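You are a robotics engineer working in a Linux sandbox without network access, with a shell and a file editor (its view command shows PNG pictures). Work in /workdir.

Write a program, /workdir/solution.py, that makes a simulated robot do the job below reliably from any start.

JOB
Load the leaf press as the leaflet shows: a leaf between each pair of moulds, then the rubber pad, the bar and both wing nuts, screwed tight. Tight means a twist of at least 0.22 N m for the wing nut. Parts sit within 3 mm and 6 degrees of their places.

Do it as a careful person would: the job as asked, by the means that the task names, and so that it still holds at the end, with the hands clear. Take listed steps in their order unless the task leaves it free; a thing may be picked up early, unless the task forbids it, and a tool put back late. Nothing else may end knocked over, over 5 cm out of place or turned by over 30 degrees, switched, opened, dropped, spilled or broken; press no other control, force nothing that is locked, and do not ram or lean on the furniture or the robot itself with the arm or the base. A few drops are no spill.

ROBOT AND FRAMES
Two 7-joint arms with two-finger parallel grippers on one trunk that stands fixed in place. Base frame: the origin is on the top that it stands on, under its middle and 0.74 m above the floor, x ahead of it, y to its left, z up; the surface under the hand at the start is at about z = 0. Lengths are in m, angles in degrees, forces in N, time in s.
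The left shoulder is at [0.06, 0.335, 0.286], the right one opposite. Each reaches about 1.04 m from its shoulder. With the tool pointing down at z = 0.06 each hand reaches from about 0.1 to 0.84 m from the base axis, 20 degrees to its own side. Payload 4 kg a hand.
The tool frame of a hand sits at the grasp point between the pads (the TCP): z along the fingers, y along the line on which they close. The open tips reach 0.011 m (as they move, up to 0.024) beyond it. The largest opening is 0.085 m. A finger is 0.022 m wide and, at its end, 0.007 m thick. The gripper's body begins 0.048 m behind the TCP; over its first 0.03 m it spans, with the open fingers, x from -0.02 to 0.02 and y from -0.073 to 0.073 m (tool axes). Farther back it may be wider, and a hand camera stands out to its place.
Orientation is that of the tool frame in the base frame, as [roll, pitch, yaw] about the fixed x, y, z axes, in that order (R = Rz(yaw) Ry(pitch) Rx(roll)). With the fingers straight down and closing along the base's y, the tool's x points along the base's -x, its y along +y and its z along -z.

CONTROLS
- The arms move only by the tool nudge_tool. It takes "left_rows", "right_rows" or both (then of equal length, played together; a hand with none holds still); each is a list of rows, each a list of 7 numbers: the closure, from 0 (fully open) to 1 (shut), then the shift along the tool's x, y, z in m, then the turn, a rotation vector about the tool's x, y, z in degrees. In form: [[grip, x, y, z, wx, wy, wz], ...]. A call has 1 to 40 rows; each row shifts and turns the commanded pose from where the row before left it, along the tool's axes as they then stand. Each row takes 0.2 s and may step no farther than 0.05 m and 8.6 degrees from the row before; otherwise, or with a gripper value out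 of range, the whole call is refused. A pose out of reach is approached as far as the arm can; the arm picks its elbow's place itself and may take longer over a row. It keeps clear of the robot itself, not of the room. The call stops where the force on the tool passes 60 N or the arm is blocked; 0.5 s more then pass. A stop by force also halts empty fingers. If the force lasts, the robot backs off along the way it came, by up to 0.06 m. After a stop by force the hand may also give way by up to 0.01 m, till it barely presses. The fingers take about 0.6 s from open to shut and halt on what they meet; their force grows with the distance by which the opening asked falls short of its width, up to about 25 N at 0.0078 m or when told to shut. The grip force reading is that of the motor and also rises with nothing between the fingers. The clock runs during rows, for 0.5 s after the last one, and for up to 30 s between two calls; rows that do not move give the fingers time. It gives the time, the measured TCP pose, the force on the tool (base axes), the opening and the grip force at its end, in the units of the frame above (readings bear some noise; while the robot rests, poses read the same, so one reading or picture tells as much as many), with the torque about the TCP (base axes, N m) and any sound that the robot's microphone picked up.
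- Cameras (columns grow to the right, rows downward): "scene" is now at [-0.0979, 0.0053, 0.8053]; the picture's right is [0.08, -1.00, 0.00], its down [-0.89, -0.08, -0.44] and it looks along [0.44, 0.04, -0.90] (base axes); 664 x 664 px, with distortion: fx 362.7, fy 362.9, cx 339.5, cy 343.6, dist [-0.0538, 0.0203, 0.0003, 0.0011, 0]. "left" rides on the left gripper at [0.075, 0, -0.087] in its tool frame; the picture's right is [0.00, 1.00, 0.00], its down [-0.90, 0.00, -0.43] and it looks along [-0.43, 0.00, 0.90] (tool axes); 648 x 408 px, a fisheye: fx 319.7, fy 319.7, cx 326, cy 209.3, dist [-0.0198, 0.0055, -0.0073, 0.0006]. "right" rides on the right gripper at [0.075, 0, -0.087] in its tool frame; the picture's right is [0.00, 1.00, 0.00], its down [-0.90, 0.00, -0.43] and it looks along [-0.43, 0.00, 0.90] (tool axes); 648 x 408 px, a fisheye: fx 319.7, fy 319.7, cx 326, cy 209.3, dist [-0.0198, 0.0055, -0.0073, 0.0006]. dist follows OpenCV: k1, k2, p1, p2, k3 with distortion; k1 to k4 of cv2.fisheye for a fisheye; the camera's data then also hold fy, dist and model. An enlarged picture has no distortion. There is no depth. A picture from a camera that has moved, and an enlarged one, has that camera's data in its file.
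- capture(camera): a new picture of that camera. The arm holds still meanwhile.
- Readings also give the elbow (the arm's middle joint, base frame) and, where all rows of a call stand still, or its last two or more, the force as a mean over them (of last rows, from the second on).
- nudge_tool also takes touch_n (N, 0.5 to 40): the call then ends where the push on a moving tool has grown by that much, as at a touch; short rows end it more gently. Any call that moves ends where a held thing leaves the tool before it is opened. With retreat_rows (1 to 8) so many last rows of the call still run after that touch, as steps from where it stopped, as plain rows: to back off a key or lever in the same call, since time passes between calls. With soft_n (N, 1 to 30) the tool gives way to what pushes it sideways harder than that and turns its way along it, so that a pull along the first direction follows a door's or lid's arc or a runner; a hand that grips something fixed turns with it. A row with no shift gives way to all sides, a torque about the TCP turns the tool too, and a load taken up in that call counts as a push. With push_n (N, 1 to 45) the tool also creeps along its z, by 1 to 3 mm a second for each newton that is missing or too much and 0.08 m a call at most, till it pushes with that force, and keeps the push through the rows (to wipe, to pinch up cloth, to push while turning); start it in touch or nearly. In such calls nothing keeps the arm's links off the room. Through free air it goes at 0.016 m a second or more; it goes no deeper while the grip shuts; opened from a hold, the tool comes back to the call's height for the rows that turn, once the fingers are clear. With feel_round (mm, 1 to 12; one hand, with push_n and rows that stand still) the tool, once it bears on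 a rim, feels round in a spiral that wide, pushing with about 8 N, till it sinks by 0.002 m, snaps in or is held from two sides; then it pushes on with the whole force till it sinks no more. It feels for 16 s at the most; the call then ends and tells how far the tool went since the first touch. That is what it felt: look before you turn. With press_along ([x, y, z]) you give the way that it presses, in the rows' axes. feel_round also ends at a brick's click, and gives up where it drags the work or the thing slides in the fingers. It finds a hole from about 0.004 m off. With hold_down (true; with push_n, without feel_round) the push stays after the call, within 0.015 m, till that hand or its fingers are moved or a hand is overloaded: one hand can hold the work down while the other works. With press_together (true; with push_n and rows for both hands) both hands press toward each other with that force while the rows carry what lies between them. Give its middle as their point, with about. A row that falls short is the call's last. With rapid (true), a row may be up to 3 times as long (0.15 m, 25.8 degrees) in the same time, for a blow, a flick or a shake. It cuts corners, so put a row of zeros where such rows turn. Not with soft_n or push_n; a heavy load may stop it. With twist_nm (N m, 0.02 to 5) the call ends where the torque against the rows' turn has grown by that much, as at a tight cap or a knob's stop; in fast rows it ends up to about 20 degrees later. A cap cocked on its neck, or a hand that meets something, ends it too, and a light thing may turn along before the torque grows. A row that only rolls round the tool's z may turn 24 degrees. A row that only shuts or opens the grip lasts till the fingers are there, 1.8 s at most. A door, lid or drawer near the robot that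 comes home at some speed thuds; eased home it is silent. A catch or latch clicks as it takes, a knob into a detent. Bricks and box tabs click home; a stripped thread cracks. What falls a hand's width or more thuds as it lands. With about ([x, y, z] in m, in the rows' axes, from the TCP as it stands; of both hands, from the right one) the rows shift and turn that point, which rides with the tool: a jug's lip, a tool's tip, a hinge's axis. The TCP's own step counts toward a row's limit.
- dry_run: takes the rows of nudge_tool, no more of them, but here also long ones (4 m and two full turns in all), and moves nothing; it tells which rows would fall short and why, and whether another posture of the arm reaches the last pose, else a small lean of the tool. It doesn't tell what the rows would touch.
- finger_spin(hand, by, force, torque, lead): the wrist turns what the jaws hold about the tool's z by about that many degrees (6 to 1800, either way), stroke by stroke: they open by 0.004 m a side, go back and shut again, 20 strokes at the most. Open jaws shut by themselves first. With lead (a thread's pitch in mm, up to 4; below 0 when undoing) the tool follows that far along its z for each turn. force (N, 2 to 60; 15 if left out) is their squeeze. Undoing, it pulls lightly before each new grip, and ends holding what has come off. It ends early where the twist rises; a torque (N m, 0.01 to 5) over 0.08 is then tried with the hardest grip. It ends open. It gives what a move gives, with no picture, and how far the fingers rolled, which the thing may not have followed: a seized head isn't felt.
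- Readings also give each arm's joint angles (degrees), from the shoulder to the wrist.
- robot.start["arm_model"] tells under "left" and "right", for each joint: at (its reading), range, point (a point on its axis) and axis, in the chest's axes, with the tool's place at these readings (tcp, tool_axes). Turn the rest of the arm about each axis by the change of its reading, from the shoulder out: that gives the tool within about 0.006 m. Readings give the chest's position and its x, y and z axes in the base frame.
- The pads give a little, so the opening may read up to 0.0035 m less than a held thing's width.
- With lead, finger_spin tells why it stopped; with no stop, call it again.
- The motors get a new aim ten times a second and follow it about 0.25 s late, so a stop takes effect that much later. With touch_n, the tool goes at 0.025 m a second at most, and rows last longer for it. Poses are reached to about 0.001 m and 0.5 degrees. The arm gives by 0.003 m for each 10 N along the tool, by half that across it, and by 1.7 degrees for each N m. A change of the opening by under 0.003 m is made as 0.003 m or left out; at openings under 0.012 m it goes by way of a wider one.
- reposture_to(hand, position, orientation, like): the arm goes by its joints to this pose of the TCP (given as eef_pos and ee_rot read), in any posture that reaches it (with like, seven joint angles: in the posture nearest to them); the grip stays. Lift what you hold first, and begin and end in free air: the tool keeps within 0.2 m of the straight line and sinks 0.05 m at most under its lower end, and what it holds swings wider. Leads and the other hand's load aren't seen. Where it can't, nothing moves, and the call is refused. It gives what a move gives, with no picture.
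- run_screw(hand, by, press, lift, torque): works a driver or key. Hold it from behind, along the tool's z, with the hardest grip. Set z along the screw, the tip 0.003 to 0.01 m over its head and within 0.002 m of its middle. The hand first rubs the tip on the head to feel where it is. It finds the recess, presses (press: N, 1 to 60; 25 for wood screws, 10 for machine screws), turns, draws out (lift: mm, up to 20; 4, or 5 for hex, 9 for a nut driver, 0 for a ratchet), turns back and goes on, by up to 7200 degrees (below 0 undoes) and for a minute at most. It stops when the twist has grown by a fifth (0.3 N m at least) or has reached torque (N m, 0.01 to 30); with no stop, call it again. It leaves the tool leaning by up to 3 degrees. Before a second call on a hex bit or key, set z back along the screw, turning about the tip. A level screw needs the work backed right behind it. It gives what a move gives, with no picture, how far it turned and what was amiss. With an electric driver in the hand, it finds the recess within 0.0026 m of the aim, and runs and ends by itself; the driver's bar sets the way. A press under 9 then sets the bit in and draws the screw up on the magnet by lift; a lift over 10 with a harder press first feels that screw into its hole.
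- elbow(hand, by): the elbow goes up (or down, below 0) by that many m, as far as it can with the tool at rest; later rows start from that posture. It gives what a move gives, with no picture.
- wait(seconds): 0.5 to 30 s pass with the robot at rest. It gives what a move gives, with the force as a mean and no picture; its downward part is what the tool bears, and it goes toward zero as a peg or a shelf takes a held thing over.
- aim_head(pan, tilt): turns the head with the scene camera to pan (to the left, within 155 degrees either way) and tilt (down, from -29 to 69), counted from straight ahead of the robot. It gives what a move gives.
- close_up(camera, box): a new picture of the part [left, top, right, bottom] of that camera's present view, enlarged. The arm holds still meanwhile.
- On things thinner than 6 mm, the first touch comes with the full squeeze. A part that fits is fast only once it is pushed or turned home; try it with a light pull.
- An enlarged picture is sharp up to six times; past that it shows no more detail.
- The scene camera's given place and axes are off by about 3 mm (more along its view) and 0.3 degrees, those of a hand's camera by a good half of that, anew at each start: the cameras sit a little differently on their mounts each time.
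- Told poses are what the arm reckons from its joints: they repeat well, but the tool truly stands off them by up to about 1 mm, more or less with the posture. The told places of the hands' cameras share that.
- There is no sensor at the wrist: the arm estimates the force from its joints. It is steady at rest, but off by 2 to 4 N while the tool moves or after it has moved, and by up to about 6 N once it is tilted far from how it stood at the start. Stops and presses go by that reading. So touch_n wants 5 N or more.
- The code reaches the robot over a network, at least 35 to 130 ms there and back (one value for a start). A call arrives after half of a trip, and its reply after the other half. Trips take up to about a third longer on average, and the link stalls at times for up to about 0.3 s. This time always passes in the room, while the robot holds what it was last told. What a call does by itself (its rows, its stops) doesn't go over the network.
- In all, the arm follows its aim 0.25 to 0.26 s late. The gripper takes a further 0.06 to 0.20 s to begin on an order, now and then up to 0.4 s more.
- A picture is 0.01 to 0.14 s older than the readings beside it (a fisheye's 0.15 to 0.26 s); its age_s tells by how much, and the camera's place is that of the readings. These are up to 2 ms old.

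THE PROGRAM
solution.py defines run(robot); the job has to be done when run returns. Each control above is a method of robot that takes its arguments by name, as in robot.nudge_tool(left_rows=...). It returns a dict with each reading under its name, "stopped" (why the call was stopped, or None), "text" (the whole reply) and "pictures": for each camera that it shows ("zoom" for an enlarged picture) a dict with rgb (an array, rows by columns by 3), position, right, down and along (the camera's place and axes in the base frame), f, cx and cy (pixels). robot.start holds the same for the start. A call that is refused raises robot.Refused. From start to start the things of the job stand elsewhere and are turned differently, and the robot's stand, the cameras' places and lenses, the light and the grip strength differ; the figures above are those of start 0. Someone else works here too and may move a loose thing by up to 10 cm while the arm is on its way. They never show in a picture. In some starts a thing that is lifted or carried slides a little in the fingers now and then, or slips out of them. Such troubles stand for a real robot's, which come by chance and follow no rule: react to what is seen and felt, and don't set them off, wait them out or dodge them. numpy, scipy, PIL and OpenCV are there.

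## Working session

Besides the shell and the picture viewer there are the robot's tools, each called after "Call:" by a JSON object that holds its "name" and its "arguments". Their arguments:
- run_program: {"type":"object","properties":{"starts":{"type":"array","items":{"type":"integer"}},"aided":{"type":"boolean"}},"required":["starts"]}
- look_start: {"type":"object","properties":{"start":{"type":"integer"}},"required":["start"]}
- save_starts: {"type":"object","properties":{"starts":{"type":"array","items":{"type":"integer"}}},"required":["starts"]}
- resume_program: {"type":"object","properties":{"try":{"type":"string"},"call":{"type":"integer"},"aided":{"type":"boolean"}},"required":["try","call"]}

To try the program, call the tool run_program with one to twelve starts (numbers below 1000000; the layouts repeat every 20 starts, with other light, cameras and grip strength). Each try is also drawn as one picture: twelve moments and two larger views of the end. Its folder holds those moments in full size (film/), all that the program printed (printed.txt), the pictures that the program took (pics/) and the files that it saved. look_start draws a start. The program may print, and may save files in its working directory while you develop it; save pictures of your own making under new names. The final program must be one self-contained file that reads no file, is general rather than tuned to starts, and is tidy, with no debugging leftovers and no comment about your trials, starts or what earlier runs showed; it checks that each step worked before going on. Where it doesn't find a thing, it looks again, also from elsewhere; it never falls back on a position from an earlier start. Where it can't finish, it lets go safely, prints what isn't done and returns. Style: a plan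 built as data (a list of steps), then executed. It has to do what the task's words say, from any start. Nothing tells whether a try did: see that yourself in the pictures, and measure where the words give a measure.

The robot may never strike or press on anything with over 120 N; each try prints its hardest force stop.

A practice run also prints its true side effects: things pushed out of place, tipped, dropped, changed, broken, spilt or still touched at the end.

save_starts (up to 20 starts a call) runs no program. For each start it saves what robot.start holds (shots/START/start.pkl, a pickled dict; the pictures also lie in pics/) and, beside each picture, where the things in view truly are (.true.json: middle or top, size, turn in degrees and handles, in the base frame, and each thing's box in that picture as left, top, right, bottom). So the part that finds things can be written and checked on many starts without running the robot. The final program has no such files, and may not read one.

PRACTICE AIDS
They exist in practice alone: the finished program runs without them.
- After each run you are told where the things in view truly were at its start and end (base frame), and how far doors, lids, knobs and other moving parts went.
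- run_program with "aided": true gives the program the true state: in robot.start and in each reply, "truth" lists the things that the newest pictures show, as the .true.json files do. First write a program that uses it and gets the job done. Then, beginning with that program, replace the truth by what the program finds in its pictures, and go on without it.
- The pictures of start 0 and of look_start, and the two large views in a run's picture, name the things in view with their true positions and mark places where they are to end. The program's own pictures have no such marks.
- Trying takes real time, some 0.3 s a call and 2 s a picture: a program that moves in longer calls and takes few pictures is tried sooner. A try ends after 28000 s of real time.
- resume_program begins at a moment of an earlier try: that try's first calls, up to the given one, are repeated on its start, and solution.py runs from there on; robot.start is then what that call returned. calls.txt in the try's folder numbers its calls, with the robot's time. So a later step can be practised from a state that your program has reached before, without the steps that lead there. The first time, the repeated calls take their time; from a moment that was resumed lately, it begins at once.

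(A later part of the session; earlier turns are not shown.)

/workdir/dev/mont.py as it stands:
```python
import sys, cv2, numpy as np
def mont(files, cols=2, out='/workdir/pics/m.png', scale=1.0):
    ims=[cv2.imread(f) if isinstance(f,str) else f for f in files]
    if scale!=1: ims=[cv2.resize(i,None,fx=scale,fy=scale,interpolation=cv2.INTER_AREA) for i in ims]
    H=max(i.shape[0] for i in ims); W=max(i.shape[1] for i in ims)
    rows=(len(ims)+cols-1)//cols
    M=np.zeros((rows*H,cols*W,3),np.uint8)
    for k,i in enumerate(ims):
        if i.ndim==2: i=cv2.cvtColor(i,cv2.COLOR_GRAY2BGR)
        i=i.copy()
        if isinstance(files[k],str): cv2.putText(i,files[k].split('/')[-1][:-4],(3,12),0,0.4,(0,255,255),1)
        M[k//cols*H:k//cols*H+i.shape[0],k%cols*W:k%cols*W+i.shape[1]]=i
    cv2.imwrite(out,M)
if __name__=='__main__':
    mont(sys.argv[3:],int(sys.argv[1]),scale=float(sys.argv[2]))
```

Call:
{"name": "run_program", "arguments": {"starts": [0,1,2,3,5,7,9,10,15,17,18,19], "aided": true}}

```text
start 0: the program ran to its end; ended at 40 s after 38 calls; force stops 0; side effects: none; picture: runs/005_start0/film.png
truly, at the start (base frame, m): lower mould middle [0.224, 0.271, 0.011], turned -52.0 degrees; leaf blank middle [0.488, 0.383, 0.019], turned -89.0 degrees; upper mould middle [0.229, -0.201, 0.006], turned -118.0 degrees; lower mould middle [0.215, 0.387, 0.011], turned -84.0 degrees; leaf blank middle [0.488, 0.327, 0.019], turned -89.0 degrees; upper mould middle [0.206, -0.334, 0.006], turned -117.0 degrees; lower mould middle [0.409, 0.244, 0.011], turned 3.0 degrees; leaf blank middle [0.489, 0.271, 0.019], turned -89.0 degrees; upper mould middle [0.411, -0.197, 0.006], turned 178.0 degrees; lower mould middle [0.347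, 0.387, 0.011], turned -85.0 degrees; leaf blank middle [0.489, 0.215, 0.019], turned -89.0 degrees; upper mould middle [0.355, -0.298, 0.006], turned -96.0 degrees; rubber pad middle [0.185, 0.028, 0.005], turned -104.0 degrees; press bar middle [0.494, -0.012, 0.008], turned -88.0 degrees; wing nut middle [0.516, -0.23, 0.012], turned -37.0 degrees; wing nut middle [0.44, -0.359, 0.01], turned 61.0 degrees
truly, at the end (base frame, m): lower mould middle [0.224, 0.271, 0.011], turned -52.0 degrees; leaf blank middle [0.488, 0.383, 0.019], turned -89.0 degrees; upper mould middle [0.229, -0.201, 0.006], turned -118.0 degrees; lower mould middle [0.215, 0.387, 0.011], turned -84.0 degrees; leaf blank middle [0.488, 0.327, 0.019], turned -89.0 degrees; upper mould middle [0.206, -0.334, 0.006], turned -117.0 degrees; lower mould middle [0.409, 0.244, 0.011], turned 3.0 degrees; leaf blank middle [0.489, 0.271, 0.019], turned -89.0 degrees; upper mould middle [0.411, -0.197, 0.006], turned 178.0 degrees; lower mould middle [0.347, 0.387, 0.011], turned -85.0 degrees; leaf blank middle [0.489, 0.215, 0.019], turned -89.0 degrees; upper mould middle [0.355, -0.298, 0.006], turned -96.0 degrees; rubber pad middle [0.185, 0.028, 0.005], turned -104.0 degrees; press bar middle [0.494, -0.012, 0.008], turned -88.0 degrees; wing nut middle [0.516, -0.23, 0.012], turned -37.0 degrees; wing nut middle [0.44, -0.359, 0.01], turned 61.0 degrees

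start 1: the program ran to its end; ended at 48 s after 42 calls; force stops 0; side effects: none; picture: runs/005_start1/film.png
truly, at the start (base frame, m): lower mould middle [0.274, 0.178, 0.011], turned -80.0 degrees; leaf blank middle [0.468, 0.285, 0.019], turned -85.0 degrees; upper mould middle [0.179, -0.3, 0.006], turned -100.0 degrees; lower mould middle [0.252, 0.315, 0.011], turned 19.0 degrees; leaf blank middle [0.472, 0.23, 0.019], turned -85.0 degrees; upper mould middle [0.216, -0.423, 0.006], turned 79.0 degrees; lower mould middle [0.38, 0.164, 0.011], turned -93.0 degrees; leaf blank middle [0.477, 0.174, 0.019], turned -85.0 degrees; upper mould middle [0.321, -0.309, 0.006], turned -85.0 degrees; lower mould middle [0.374, 0.244, 0.011], turned -93.0 degrees; leaf blank middle [0.481, 0.118, 0.019], turned -85.0 degrees; upper mould middle [0.39, -0.417, 0.006], turned -104.0 degrees; rubber pad middle [0.212, -0.052, 0.005], turned -85.0 degrees; press bar middle [0.452, -0.11, 0.008], turned -97.0 degrees; wing nut middle [0.421, -0.341, 0.012], turned -37.0 degrees; wing nut middle [0.551, -0.357, 0.012], turned 36.0 degrees
truly, at the end (base frame, m): lower mould middle [0.274, 0.178, 0.011], turned -80.0 degrees; leaf blank middle [0.468, 0.285, 0.019], turned -85.0 degrees; upper mould middle [0.179, -0.3, 0.006], turned -100.0 degrees; lower mould middle [0.252, 0.315, 0.011], turned 19.0 degrees; leaf blank middle [0.472, 0.23, 0.019], turned -85.0 degrees; upper mould middle [0.216, -0.423, 0.006], turned 79.0 degrees; lower mould middle [0.38, 0.164, 0.011], turned -93.0 degrees; leaf blank middle [0.477, 0.174, 0.019], turned -85.0 degrees; upper mould middle [0.321, -0.309, 0.006], turned -85.0 degrees; lower mould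 middle [0.374, 0.244, 0.011], turned -93.0 degrees; leaf blank middle [0.481, 0.118, 0.019], turned -85.0 degrees; upper mould middle [0.39, -0.417, 0.006], turned -104.0 degrees; rubber pad middle [0.212, -0.052, 0.005], turned -85.0 degrees; press bar middle [0.452, -0.11, 0.008], turned -97.0 degrees; wing nut middle [0.421, -0.341, 0.012], turned -37.0 degrees; wing nut middle [0.551, -0.357, 0.012], turned 36.0 degrees

start 2: the program ran to its end; ended at 47 s after 38 calls; force stops 0; side effects: none; picture: runs/005_start2/film.png
truly, at the start (base frame, m): lower mould middle [0.218, 0.324, 0.011], turned -87.0 degrees; leaf blank middle [0.433, 0.418, 0.019], turned -90.0 degrees; upper mould middle [0.118, -0.159, 0.006], turned -27.0 degrees; lower mould middle [0.186, 0.432, 0.011], turned -92.0 degrees; leaf blank middle [0.433, 0.362, 0.019], turned -90.0 degrees; upper mould middle [0.225, -0.191, 0.006], turned -51.0 degrees; lower mould middle [0.33, 0.332, 0.011], turned -104.0 degrees; leaf blank middle [0.433, 0.306, 0.019], turned -90.0 degrees; upper mould middle [0.331, -0.186, 0.006], turned -86.0 degrees; lower mould middle [0.34, 0.427, 0.011], turned -71.0 degrees; leaf blank middle [0.433, 0.25, 0.019], turned -90.0 degrees; upper mould middle [0.263, -0.29, 0.006], turned -71.0 degrees; rubber pad middle [0.16, 0.121, 0.005], turned -77.0 degrees; press bar middle [0.397, 0.036, 0.008], turned -96.0 degrees; wing nut middle [0.47, -0.218, 0.012], turned 12.0 degrees; wing nut middle [0.345, -0.299, 0.01], turned 94.0 degrees
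truly, at the end (base frame, m): lower mould middle [0.218, 0.324, 0.011], turned -87.0 degrees; leaf blank middle [0.433, 0.418, 0.019], turned -90.0 degrees; upper mould middle [0.118, -0.159, 0.006], turned -27.0 degrees; lower mould middle [0.186, 0.432, 0.011], turned -92.0 degrees; leaf blank middle [0.433, 0.362, 0.019], turned -90.0 degrees; upper mould middle [0.225, -0.191, 0.006], turned -51.0 degrees; lower mould middle [0.33, 0.332, 0.011], turned -104.0 degrees; leaf blank middle [0.433, 0.306, 0.019], turned -90.0 degrees; upper mould middle [0.331, -0.186, 0.006], turned -86.0 degrees; lower mould middle [0.34, 0.427, 0.011], turned -71.0 degrees; leaf blank middle [0.433, 0.25, 0.019], turned -90.0 degrees; upper mould middle [0.263, -0.29, 0.006], turned -71.0 degrees; rubber pad middle [0.16, 0.121, 0.005], turned -77.0 degrees; press bar middle [0.397, 0.036, 0.008], turned -96.0 degrees; wing nut middle [0.47, -0.218, 0.012], turned 12.0 degrees; wing nut middle [0.345, -0.299, 0.01], turned 94.0 degrees

start 3: the program ran to its end; ended at 50 s after 42 calls; force stops 0; side effects: none; picture: runs/005_start3/film.png
truly, at the start (base frame, m): lower mould middle [0.259, 0.136, 0.011], turned -91.0 degrees; leaf blank middle [0.462, 0.229, 0.019], turned -85.0 degrees; upper mould middle [0.224, -0.321, 0.006], turned -81.0 degrees; lower mould middle [0.144, 0.195, 0.011], turned -117.0 degrees; leaf blank middle [0.467, 0.173, 0.019], turned -85.0 degrees; upper mould middle [0.225, -0.405, 0.006], turned 1.0 degrees; lower mould middle [0.361, 0.158, 0.011], turned -98.0 degrees; leaf blank middle [0.471, 0.117, 0.019], turned -85.0 degrees; upper mould middle [0.325, -0.323, 0.006], turned -92.0 degrees; lower mould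 middle [0.272, 0.293, 0.011], turned -98.0 degrees; leaf blank middle [0.476, 0.061, 0.019], turned -85.0 degrees; upper mould middle [0.328, -0.449, 0.006], turned -110.0 degrees; rubber pad middle [0.186, -0.074, 0.005], turned -103.0 degrees; press bar middle [0.474, -0.15, 0.008], turned -91.0 degrees; wing nut middle [0.42, -0.374, 0.012], turned -46.0 degrees; wing nut middle [0.42, -0.476, 0.01], turned 2.0 degrees
truly, at the end (base frame, m): lower mould middle [0.259, 0.136, 0.011], turned -91.0 degrees; leaf blank middle [0.462, 0.229, 0.019], turned -85.0 degrees; upper mould middle [0.224, -0.321, 0.006], turned -81.0 degrees; lower mould middle [0.144, 0.195, 0.011], turned -117.0 degrees; leaf blank middle [0.467, 0.173, 0.019], turned -85.0 degrees; upper mould middle [0.225, -0.405, 0.006], turned 1.0 degrees; lower mould middle [0.361, 0.158, 0.011], turned -98.0 degrees; leaf blank middle [0.471, 0.117, 0.019], turned -85.0 degrees; upper mould middle [0.325, -0.323, 0.006], turned -92.0 degrees; lower mould middle [0.272, 0.293, 0.011], turned -98.0 degrees; leaf blank middle [0.476, 0.061, 0.019], turned -85.0 degrees; upper mould middle [0.328, -0.449, 0.006], turned -110.0 degrees; rubber pad middle [0.186, -0.074, 0.005], turned -103.0 degrees; press bar middle [0.474, -0.15, 0.008], turned -91.0 degrees; wing nut middle [0.42, -0.374, 0.012], turned -46.0 degrees; wing nut middle [0.42, -0.476, 0.01], turned 2.0 degrees

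start 5: the program ran to its end; ended at 41 s after 38 calls; force stops 0; side effects: none; picture: runs/005_start5/film.png
truly, at the start (base frame, m): lower mould middle [0.171, 0.259, 0.011], turned 120.0 degrees; leaf blank middle [0.451, 0.408, 0.019], turned -87.0 degrees; upper mould middle [0.18, -0.222, 0.006], turned -60.0 degrees; lower mould middle [0.247, 0.358, 0.011], turned -68.0 degrees; leaf blank middle [0.454, 0.352, 0.019], turned -87.0 degrees; upper mould middle [0.185, -0.316, 0.006], turned -114.0 degrees; lower mould middle [0.357, 0.254, 0.011], turned -117.0 degrees; leaf blank middle [0.456, 0.296, 0.019], turned -87.0 degrees; upper mould middle [0.316, -0.206, 0.006], turned -93.0 degrees; lower mould middle [0.357, 0.37, 0.011], turned -87.0 degrees; leaf blank middle [0.459, 0.24, 0.019], turned -87.0 degrees; upper mould middle [0.382, -0.308, 0.006], turned -75.0 degrees; rubber pad middle [0.187, 0.001, 0.005], turned -92.0 degrees; press bar middle [0.454, -0.012, 0.008], turned -102.0 degrees; wing nut middle [0.397, -0.222, 0.012], turned -36.0 degrees; wing nut middle [0.531, -0.362, 0.01], turned 104.0 degrees
truly, at the end (base frame, m): lower mould middle [0.171, 0.259, 0.011], turned 120.0 degrees; leaf blank middle [0.451, 0.408, 0.019], turned -87.0 degrees; upper mould middle [0.18, -0.222, 0.006], turned -60.0 degrees; lower mould middle [0.247, 0.358, 0.011], turned -68.0 degrees; leaf blank middle [0.454, 0.352, 0.019], turned -87.0 degrees; upper mould middle [0.185, -0.316, 0.006], turned -114.0 degrees; lower mould middle [0.357, 0.254, 0.011], turned -117.0 degrees; leaf blank middle [0.456, 0.296, 0.019], turned -87.0 degrees; upper mould middle [0.316, -0.206, 0.006], turned -93.0 degrees;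 lower mould middle [0.357, 0.37, 0.011], turned -87.0 degrees; leaf blank middle [0.459, 0.24, 0.019], turned -87.0 degrees; upper mould middle [0.382, -0.308, 0.006], turned -75.0 degrees; rubber pad middle [0.187, 0.001, 0.005], turned -92.0 degrees; press bar middle [0.454, -0.012, 0.008], turned -102.0 degrees; wing nut middle [0.397, -0.222, 0.012], turned -36.0 degrees; wing nut middle [0.531, -0.362, 0.01], turned 104.0 degrees

start 7: the program ran to its end; ended at 45 s after 40 calls; force stops 0; side effects: none; picture: runs/005_start7/film.png
truly, at the start (base frame, m): lower mould middle [0.28, 0.2, 0.011], turned -86.0 degrees; leaf blank middle [0.492, 0.303, 0.019], turned -95.0 degrees; upper mould middle [0.163, -0.278, 0.006], turned -100.0 degrees; lower mould middle [0.17, 0.188, 0.011], turned -87.0 degrees; leaf blank middle [0.487, 0.247, 0.019], turned -95.0 degrees; upper mould middle [0.252, -0.37, 0.006], turned -56.0 degrees; lower mould middle [0.378, 0.216, 0.011], turned -88.0 degrees; leaf blank middle [0.483, 0.191, 0.019], turned -95.0 degrees; upper mould middle [0.292, -0.282, 0.006], turned -85.0 degrees; lower mould middle [0.375, 0.369, 0.011], turned -165.0 degrees; leaf blank middle [0.478, 0.135, 0.019], turned -95.0 degrees; upper mould middle [0.393, -0.403, 0.006], turned -101.0 degrees; rubber pad middle [0.226, -0.048, 0.005], turned -91.0 degrees; press bar middle [0.49, -0.074, 0.008], turned -92.0 degrees; wing nut middle [0.503, -0.304, 0.01], turned -45.0 degrees; wing nut middle [0.386, -0.275, 0.012], turned -12.0 degrees
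truly, at the end (base frame, m): lower mould middle [0.28, 0.2, 0.011], turned -86.0 degrees; leaf blank middle [0.492, 0.303, 0.019], turned -95.0 degrees; upper mould middle [0.163, -0.278, 0.006], turned -100.0 degrees; lower mould middle [0.17, 0.188, 0.011], turned -87.0 degrees; leaf blank middle [0.487, 0.247, 0.019], turned -95.0 degrees; upper mould middle [0.252, -0.37, 0.006], turned -56.0 degrees; lower mould middle [0.378, 0.216, 0.011], turned -88.0 degrees; leaf blank middle [0.483, 0.191, 0.019], turned -95.0 degrees; upper mould middle [0.292, -0.282, 0.006], turned -85.0 degrees; lower mould middle [0.375, 0.369, 0.011], turned -165.0 degrees; leaf blank middle [0.478, 0.135, 0.019], turned -95.0 degrees; upper mould middle [0.393, -0.403, 0.006], turned -101.0 degrees; rubber pad middle [0.226, -0.048, 0.005], turned -91.0 degrees; press bar middle [0.49, -0.074, 0.008], turned -92.0 degrees; wing nut middle [0.503, -0.304, 0.01], turned -45.0 degrees; wing nut middle [0.386, -0.275, 0.012], turned -12.0 degrees

start 9: the program ran to its end; ended at 49 s after 40 calls; force stops 0; side effects: none; picture: runs/005_start9/film.png
truly, at the start (base frame, m): lower mould middle [0.254, 0.264, 0.011], turned -82.0 degrees; leaf blank middle [0.483, 0.368, 0.019], turned -90.0 degrees; upper mould middle [0.151, -0.163, 0.006], turned -93.0 degrees; lower mould middle [0.265, 0.393, 0.011], turned -89.0 degrees; leaf blank middle [0.483, 0.312, 0.019], turned -90.0 degrees; upper mould middle [0.274, -0.272, 0.006], turned -152.0 degrees; lower mould middle [0.374, 0.266, 0.011], turned -105.0 degrees; leaf blank middle [0.483, 0.256, 0.019], turned -90.0 degrees; upper mould middle [0.39, -0.226, 0.006], turned -82.0 degrees; lower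 mould middle [0.383, 0.346, 0.011], turned -88.0 degrees; leaf blank middle [0.483, 0.2, 0.019], turned -90.0 degrees; upper mould middle [0.383, -0.3, 0.006], turned -105.0 degrees; rubber pad middle [0.189, 0.054, 0.005], turned -68.0 degrees; press bar middle [0.449, -0.017, 0.008], turned -91.0 degrees; wing nut middle [0.583, -0.212, 0.012], turned 9.0 degrees; wing nut middle [0.56, -0.329, 0.012], turned -20.0 degrees
truly, at the end (base frame, m): lower mould middle [0.254, 0.264, 0.011], turned -82.0 degrees; leaf blank middle [0.483, 0.368, 0.019], turned -90.0 degrees; upper mould middle [0.151, -0.163, 0.006], turned -93.0 degrees; lower mould middle [0.265, 0.393, 0.011], turned -89.0 degrees; leaf blank middle [0.483, 0.312, 0.019], turned -90.0 degrees; upper mould middle [0.274, -0.272, 0.006], turned -152.0 degrees; lower mould middle [0.374, 0.266, 0.011], turned -105.0 degrees; leaf blank middle [0.483, 0.256, 0.019], turned -90.0 degrees; upper mould middle [0.39, -0.226, 0.006], turned -82.0 degrees; lower mould middle [0.383, 0.346, 0.011], turned -88.0 degrees; leaf blank middle [0.483, 0.2, 0.019], turned -90.0 degrees; upper mould middle [0.383, -0.3, 0.006], turned -105.0 degrees; rubber pad middle [0.189, 0.054, 0.005], turned -68.0 degrees; press bar middle [0.449, -0.017, 0.008], turned -91.0 degrees; wing nut middle [0.583, -0.212, 0.012], turned 9.0 degrees; wing nut middle [0.56, -0.329, 0.012], turned -20.0 degrees

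start 10: the program ran to its end; ended at 46 s after 40 calls; force stops 0; side effects: none; picture: runs/005_start10/film.png
truly, at the start (base frame, m): lower mould middle [0.256, 0.266, 0.011], turned -41.0 degrees; leaf blank middle [0.478, 0.403, 0.019], turned -97.0 degrees; upper mould middle [0.276, -0.211, 0.006], turned -118.0 degrees; lower mould middle [0.17, 0.364, 0.011], turned -89.0 degrees; leaf blank middle [0.471, 0.348, 0.019], turned -97.0 degrees; upper mould middle [0.263, -0.345, 0.006], turned -115.0 degrees; lower mould middle [0.358, 0.258, 0.011], turned -87.0 degrees; leaf blank middle [0.463, 0.292, 0.019], turned -97.0 degrees; upper mould middle [0.38, -0.226, 0.006], turned -86.0 degrees; lower mould middle [0.346, 0.369, 0.011], turned -77.0 degrees; leaf blank middle [0.456, 0.236, 0.019], turned -97.0 degrees; upper mould middle [0.347, -0.357, 0.006], turned 1.0 degrees; rubber pad middle [0.186, 0.024, 0.005], turned -71.0 degrees; press bar middle [0.46, -0.02, 0.008], turned -81.0 degrees; wing nut middle [0.461, -0.247, 0.01], turned -57.0 degrees; wing nut middle [0.542, -0.303, 0.012], turned 3.0 degrees
truly, at the end (base frame, m): lower mould middle [0.256, 0.266, 0.011], turned -41.0 degrees; leaf blank middle [0.478, 0.403, 0.019], turned -97.0 degrees; upper mould middle [0.276, -0.211, 0.006], turned -118.0 degrees; lower mould middle [0.17, 0.364, 0.011], turned -89.0 degrees; leaf blank middle [0.471, 0.348, 0.019], turned -97.0 degrees; upper mould middle [0.263, -0.345, 0.006], turned -115.0 degrees; lower mould middle [0.358, 0.258, 0.011], turned -87.0 degrees; leaf blank middle [0.463, 0.292, 0.019], turned -97.0 degrees; upper mould middle [0.38, -0.226, 0.006], turned -86.0 degrees; lower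 mould middle [0.346, 0.369, 0.011], turned -77.0 degrees; leaf blank middle [0.456, 0.236, 0.019], turned -97.0 degrees; upper mould middle [0.347, -0.357, 0.006], turned 1.0 degrees; rubber pad middle [0.186, 0.024, 0.005], turned -71.0 degrees; press bar middle [0.46, -0.02, 0.008], turned -81.0 degrees; wing nut middle [0.461, -0.247, 0.01], turned -57.0 degrees; wing nut middle [0.542, -0.303, 0.012], turned 3.0 degrees

start 15: the program ran to its end; ended at 48 s after 40 calls; force stops 0; side effects: none; picture: runs/005_start15/film.png
truly, at the start (base frame, m): lower mould middle [0.207, 0.31, 0.011], turned -86.0 degrees; leaf blank middle [0.47, 0.418, 0.019], turned -91.0 degrees; upper mould middle [0.178, -0.158, 0.006], turned -82.0 degrees; lower mould middle [0.271, 0.455, 0.011], turned 127.0 degrees; leaf blank middle [0.469, 0.362, 0.019], turned -91.0 degrees; upper mould middle [0.22, -0.247, 0.006], turned -61.0 degrees; lower mould middle [0.357, 0.318, 0.011], turned -93.0 degrees; leaf blank middle [0.468, 0.306, 0.019], turned -91.0 degrees; upper mould middle [0.347, -0.182, 0.006], turned -103.0 degrees; lower mould middle [0.375, 0.442, 0.011], turned 38.0 degrees; leaf blank middle [0.467, 0.25, 0.019], turned -91.0 degrees; upper mould middle [0.348, -0.289, 0.006], turned -90.0 degrees; rubber pad middle [0.235, 0.05, 0.005], turned -86.0 degrees; press bar middle [0.446, 0.034, 0.008], turned -85.0 degrees; wing nut middle [0.562, -0.221, 0.01], turned -116.0 degrees; wing nut middle [0.455, -0.264, 0.012], turned -28.0 degrees
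truly, at the end (base frame, m): lower mould middle [0.207, 0.31, 0.011], turned -86.0 degrees; leaf blank middle [0.47, 0.418, 0.019], turned -91.0 degrees; upper mould middle [0.178, -0.158, 0.006], turned -82.0 degrees; lower mould middle [0.271, 0.455, 0.011], turned 127.0 degrees; leaf blank middle [0.469, 0.362, 0.019], turned -91.0 degrees; upper mould middle [0.22, -0.247, 0.006], turned -61.0 degrees; lower mould middle [0.357, 0.318, 0.011], turned -93.0 degrees; leaf blank middle [0.468, 0.306, 0.019], turned -91.0 degrees; upper mould middle [0.347, -0.182, 0.006], turned -103.0 degrees; lower mould middle [0.375, 0.442, 0.011], turned 38.0 degrees; leaf blank middle [0.467, 0.25, 0.019], turned -91.0 degrees; upper mould middle [0.348, -0.289, 0.006], turned -90.0 degrees; rubber pad middle [0.235, 0.05, 0.005], turned -86.0 degrees; press bar middle [0.446, 0.034, 0.008], turned -85.0 degrees; wing nut middle [0.562, -0.221, 0.01], turned -116.0 degrees; wing nut middle [0.455, -0.264, 0.012], turned -28.0 degrees

start 17: the program ran to its end; ended at 44 s after 38 calls; force stops 0; side effects: none; picture: runs/005_start17/film.png
truly, at the start (base frame, m): lower mould middle [0.196, 0.284, 0.011], turned -82.0 degrees; leaf blank middle [0.444, 0.373, 0.019], turned -91.0 degrees; upper mould middle [0.172, -0.216, 0.006], turned -156.0 degrees; lower mould middle [0.225, 0.354, 0.011], turned -90.0 degrees; leaf blank middle [0.444, 0.317, 0.019], turned -91.0 degrees; upper mould middle [0.19, -0.347, 0.006], turned -116.0 degrees; lower mould middle [0.343, 0.25, 0.011], turned -104.0 degrees; leaf blank middle [0.443, 0.261, 0.019], turned -91.0 degrees; upper mould middle [0.351, -0.236, 0.006], turned -90.0 degrees; lower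 mould middle [0.328, 0.397, 0.011], turned -86.0 degrees; leaf blank middle [0.442, 0.205, 0.019], turned -91.0 degrees; upper mould middle [0.335, -0.317, 0.006], turned -64.0 degrees; rubber pad middle [0.152, 0.051, 0.005], turned -106.0 degrees; press bar middle [0.395, -0.02, 0.008], turned -84.0 degrees; wing nut middle [0.471, -0.197, 0.01], turned 177.0 degrees; wing nut middle [0.561, -0.204, 0.01], turned 134.0 degrees
truly, at the end (base frame, m): lower mould middle [0.196, 0.284, 0.011], turned -82.0 degrees; leaf blank middle [0.444, 0.373, 0.019], turned -91.0 degrees; upper mould middle [0.172, -0.216, 0.006], turned -156.0 degrees; lower mould middle [0.225, 0.354, 0.011], turned -90.0 degrees; leaf blank middle [0.444, 0.317, 0.019], turned -91.0 degrees; upper mould middle [0.19, -0.347, 0.006], turned -116.0 degrees; lower mould middle [0.343, 0.25, 0.011], turned -104.0 degrees; leaf blank middle [0.443, 0.261, 0.019], turned -91.0 degrees; upper mould middle [0.351, -0.236, 0.006], turned -90.0 degrees; lower mould middle [0.328, 0.397, 0.011], turned -86.0 degrees; leaf blank middle [0.438, 0.204, 0.019], turned -94.0 degrees; upper mould middle [0.335, -0.317, 0.006], turned -64.0 degrees; rubber pad middle [0.152, 0.051, 0.005], turned -106.0 degrees; press bar middle [0.395, -0.02, 0.008], turned -84.0 degrees; wing nut middle [0.471, -0.197, 0.01], turned 177.0 degrees; wing nut middle [0.561, -0.204, 0.01], turned 134.0 degrees
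STOP stopped in row 3 (right hand): the arm was blocked (hand on something outside); the commanded pose is now the measured one

start 18: the program ran to its end; ended at 46 s after 38 calls; force stops 0; side effects: none; picture: runs/005_start18/film.png
truly, at the start (base frame, m): lower mould middle [0.249, 0.144, 0.011], turned 119.0 degrees; leaf blank middle [0.486, 0.254, 0.019], turned -90.0 degrees; upper mould middle [0.173, -0.287, 0.006], turned -80.0 degrees; lower mould middle [0.138, 0.24, 0.011], turned -83.0 degrees; leaf blank middle [0.486, 0.198, 0.019], turned -90.0 degrees; upper mould middle [0.268, -0.363, 0.006], turned -87.0 degrees; lower mould middle [0.37, 0.176, 0.011], turned -86.0 degrees; leaf blank middle [0.486, 0.142, 0.019], turned -90.0 degrees; upper mould middle [0.382, -0.315, 0.006], turned -74.0 degrees; lower mould middle [0.385, 0.293, 0.011], turned -66.0 degrees; leaf blank middle [0.487, 0.086, 0.019], turned -90.0 degrees; upper mould middle [0.319, -0.452, 0.006], turned -8.0 degrees; rubber pad middle [0.229, -0.077, 0.005], turned -85.0 degrees; press bar middle [0.491, -0.157, 0.008], turned -93.0 degrees; wing nut middle [0.388, -0.446, 0.01], turned -108.0 degrees; wing nut middle [0.576, -0.34, 0.012], turned 40.0 degrees
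truly, at the end (base frame, m): lower mould middle [0.249, 0.144, 0.011], turned 119.0 degrees; leaf blank middle [0.486, 0.254, 0.019], turned -90.0 degrees; upper mould middle [0.173, -0.287, 0.006], turned -80.0 degrees; lower mould middle [0.138, 0.24, 0.011], turned -83.0 degrees; leaf blank middle [0.486, 0.198, 0.019], turned -90.0 degrees; upper mould middle [0.268, -0.363, 0.006], turned -87.0 degrees; lower mould middle [0.37, 0.176, 0.011], turned -86.0 degrees; leaf blank middle [0.486, 0.142, 0.019], turned -90.0 degrees; upper mould middle [0.382, -0.315, 0.006], turned -74.0 degrees; lower mould middle [0.385, 0.293, 0.011], turned -66.0 degrees; leaf blank middle [0.487, 0.086, 0.019], turned -90.0 degrees; upper mould middle [0.319, -0.452, 0.006], turned -8.0 degrees; rubber pad middle [0.229, -0.077, 0.005], turned -85.0 degrees; press bar middle [0.491, -0.157, 0.008], turned -93.0 degrees; wing nut middle [0.388, -0.446, 0.01], turned -108.0 degrees; wing nut middle [0.576, -0.34, 0.012], turned 40.0 degrees

start 19: the program ran to its end; ended at 44 s after 40 calls; force stops 0; side effects: none; picture: runs/005_start19/film.png
truly, at the start (base frame, m): lower mould middle [0.143, 0.089, 0.011], turned -89.0 degrees; leaf blank middle [0.483, 0.268, 0.019], turned -90.0 degrees; upper mould middle [0.207, -0.328, 0.006], turned -65.0 degrees; lower mould middle [0.145, 0.172, 0.011], turned -71.0 degrees; leaf blank middle [0.483, 0.212, 0.019], turned -90.0 degrees; upper mould middle [0.183, -0.417, 0.006], turned -94.0 degrees; lower mould middle [0.393, 0.177, 0.011], turned -84.0 degrees; leaf blank middle [0.483, 0.156, 0.019], turned -90.0 degrees; upper mould middle [0.343, -0.32, 0.006], turned -87.0 degrees; lower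 mould middle [0.276, 0.199, 0.011], turned -93.0 degrees; leaf blank middle [0.483, 0.1, 0.019], turned -90.0 degrees; upper mould middle [0.323, -0.449, 0.006], turned -70.0 degrees; rubber pad middle [0.247, -0.103, 0.005], turned -89.0 degrees; press bar middle [0.466, -0.132, 0.008], turned -89.0 degrees; wing nut middle [0.504, -0.356, 0.01], turned 174.0 degrees; wing nut middle [0.424, -0.502, 0.01], turned -111.0 degrees
truly, at the end (base frame, m): lower mould middle [0.143, 0.089, 0.011], turned -89.0 degrees; leaf blank middle [0.483, 0.268, 0.019], turned -90.0 degrees; upper mould middle [0.207, -0.328, 0.006], turned -65.0 degrees; lower mould middle [0.145, 0.172, 0.011], turned -71.0 degrees; leaf blank middle [0.483, 0.212, 0.019], turned -90.0 degrees; upper mould middle [0.183, -0.417, 0.006], turned -94.0 degrees; lower mould middle [0.393, 0.177, 0.011], turned -84.0 degrees; leaf blank middle [0.483, 0.156, 0.019], turned -90.0 degrees; upper mould middle [0.343, -0.32, 0.006], turned -87.0 degrees; lower mould middle [0.276, 0.199, 0.011], turned -93.0 degrees; leaf blank middle [0.483, 0.1, 0.019], turned -90.0 degrees; upper mould middle [0.323, -0.449, 0.006], turned -70.0 degrees; rubber pad middle [0.247, -0.103, 0.005], turned -89.0 degrees; press bar middle [0.466, -0.132, 0.008], turned -89.0 degrees; wing nut middle [0.504, -0.356, 0.01], turned 174.0 degrees; wing nut middle [0.424, -0.502, 0.01], turned -111.0 degrees
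```

```bash
cd /workdir; cat > /tmp/a.py <<'EOF'
import sys,pickle; sys.path.insert(0,'dev')
from mont import mont
import numpy as np
L=pickle.load(open('runs/005_start17/data.pkl','rb'))['log']
for l in L: print(l['tag'],l['hand'],l['pic']['rgb'].shape,round(l['pic']['f']),l['st']['left_eef_pos'],l['st']['right_eef_pos'],l['st']['left_joint angles'] if l['hand']=='left' else l['st']['right_joint angles'])
mont([np.ascontiguousarray(l['pic']['rgb'][...,::-1]) for l in L],4,scale=0.55)
EOF
python3 /tmp/a.py
```

```text
scene scene (664, 664, 3) 350 [0.2906, 0.2802, 0.3299] [0.29, -0.2906, 0.3296] [28.3, -11.2, 15.0, 111.8, 2.9, 79.0, 165.9]
scene_l scene (664, 664, 3) 873 [0.2906, 0.2802, 0.3299] [0.29, -0.2906, 0.3296] [28.3, -11.2, 15.0, 111.8, 2.9, 79.0, 165.9]
scene_r scene (664, 664, 3) 874 [0.2906, 0.2802, 0.3299] [0.29, -0.2906, 0.3296] [28.3, -11.2, 15.0, 111.8, 2.9, 79.0, 165.9]
survey left (408, 648, 3) 320 [0.2906, 0.2802, 0.3299] [0.29, -0.2906, 0.3296] [-45.3, -13.8, -42.8, 110.0, -9.5, 80.3, -175.1]
fingers left (648, 648, 3) 502 [0.2906, 0.2802, 0.3299] [0.29, -0.2906, 0.3296] [-45.3, -13.8, -42.8, 110.0, -9.5, 80.3, -175.1]
survey right (408, 648, 3) 320 [0.2906, 0.2802, 0.3299] [0.29, -0.2906, 0.3296] [28.3, -11.2, 15.0, 111.8, 2.9, 79.0, 165.9]
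fingers right (648, 648, 3) 502 [0.2906, 0.2802, 0.3299] [0.29, -0.2906, 0.3296] [28.3, -11.2, 15.0, 111.8, 2.9, 79.0, 165.9]
survey2 right (408, 648, 3) 320 [0.2906, 0.2802, 0.3299] [0.4505, -0.2902, 0.2501] [7.4, 14.9, 2.3, 100.0, -0.7, 65.3, 175.3]
nut right (648, 648, 3) 1184 [0.2906, 0.2802, 0.3299] [0.5215, -0.198, 0.0913] [13.7, 37.4, -3.2, 97.0, 2.6, 45.7, 162.0]
nut right (648, 648, 3) 1548 [0.2907, 0.2804, 0.3299] [0.5555, -0.2147, 0.0995] [6.9, 45.7, -9.1, 79.1, 5.0, 64.7, 167.3]
upper mould right (648, 648, 3) 898 [0.2906, 0.2802, 0.3299] [0.3507, -0.2365, 0.0847] [29.1, 22.9, 14.6, 130.5, -11.8, 27.9, 84.8]
upper mould right (648, 648, 3) 904 [0.2906, 0.2803, 0.3299] [0.334, -0.3167, 0.0848] [10.2, 20.1, 9.6, 135.8, -7.9, 24.6, 121.6]
lower mould left (648, 648, 3) 897 [0.3422, 0.2521, 0.0903] [0.3354, -0.3172, 0.1205] [-123.7, -92.7, -55.4, 131.0, -68.0, 117.4, -175.2]
lower mould left (648, 648, 3) 873 [0.3277, 0.3971, 0.0844] [0.3353, -0.3171, 0.1205] [-146.9, -81.6, -66.2, 134.0, -67.2, 100.3, -169.2]
leaf blank left (648, 648, 3) 840 [0.4428, 0.2617, 0.0857] [0.3353, -0.3171, 0.1204] [-125.2, -74.2, -81.5, 113.7, -72.1, 91.4, -118.9]
leaf blank left (648, 648, 3) 836 [0.4423, 0.2054, 0.085] [0.3354, -0.3171, 0.1205] [-118.1, -75.2, -81.4, 111.1, -73.0, 92.7, -128.5]
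```

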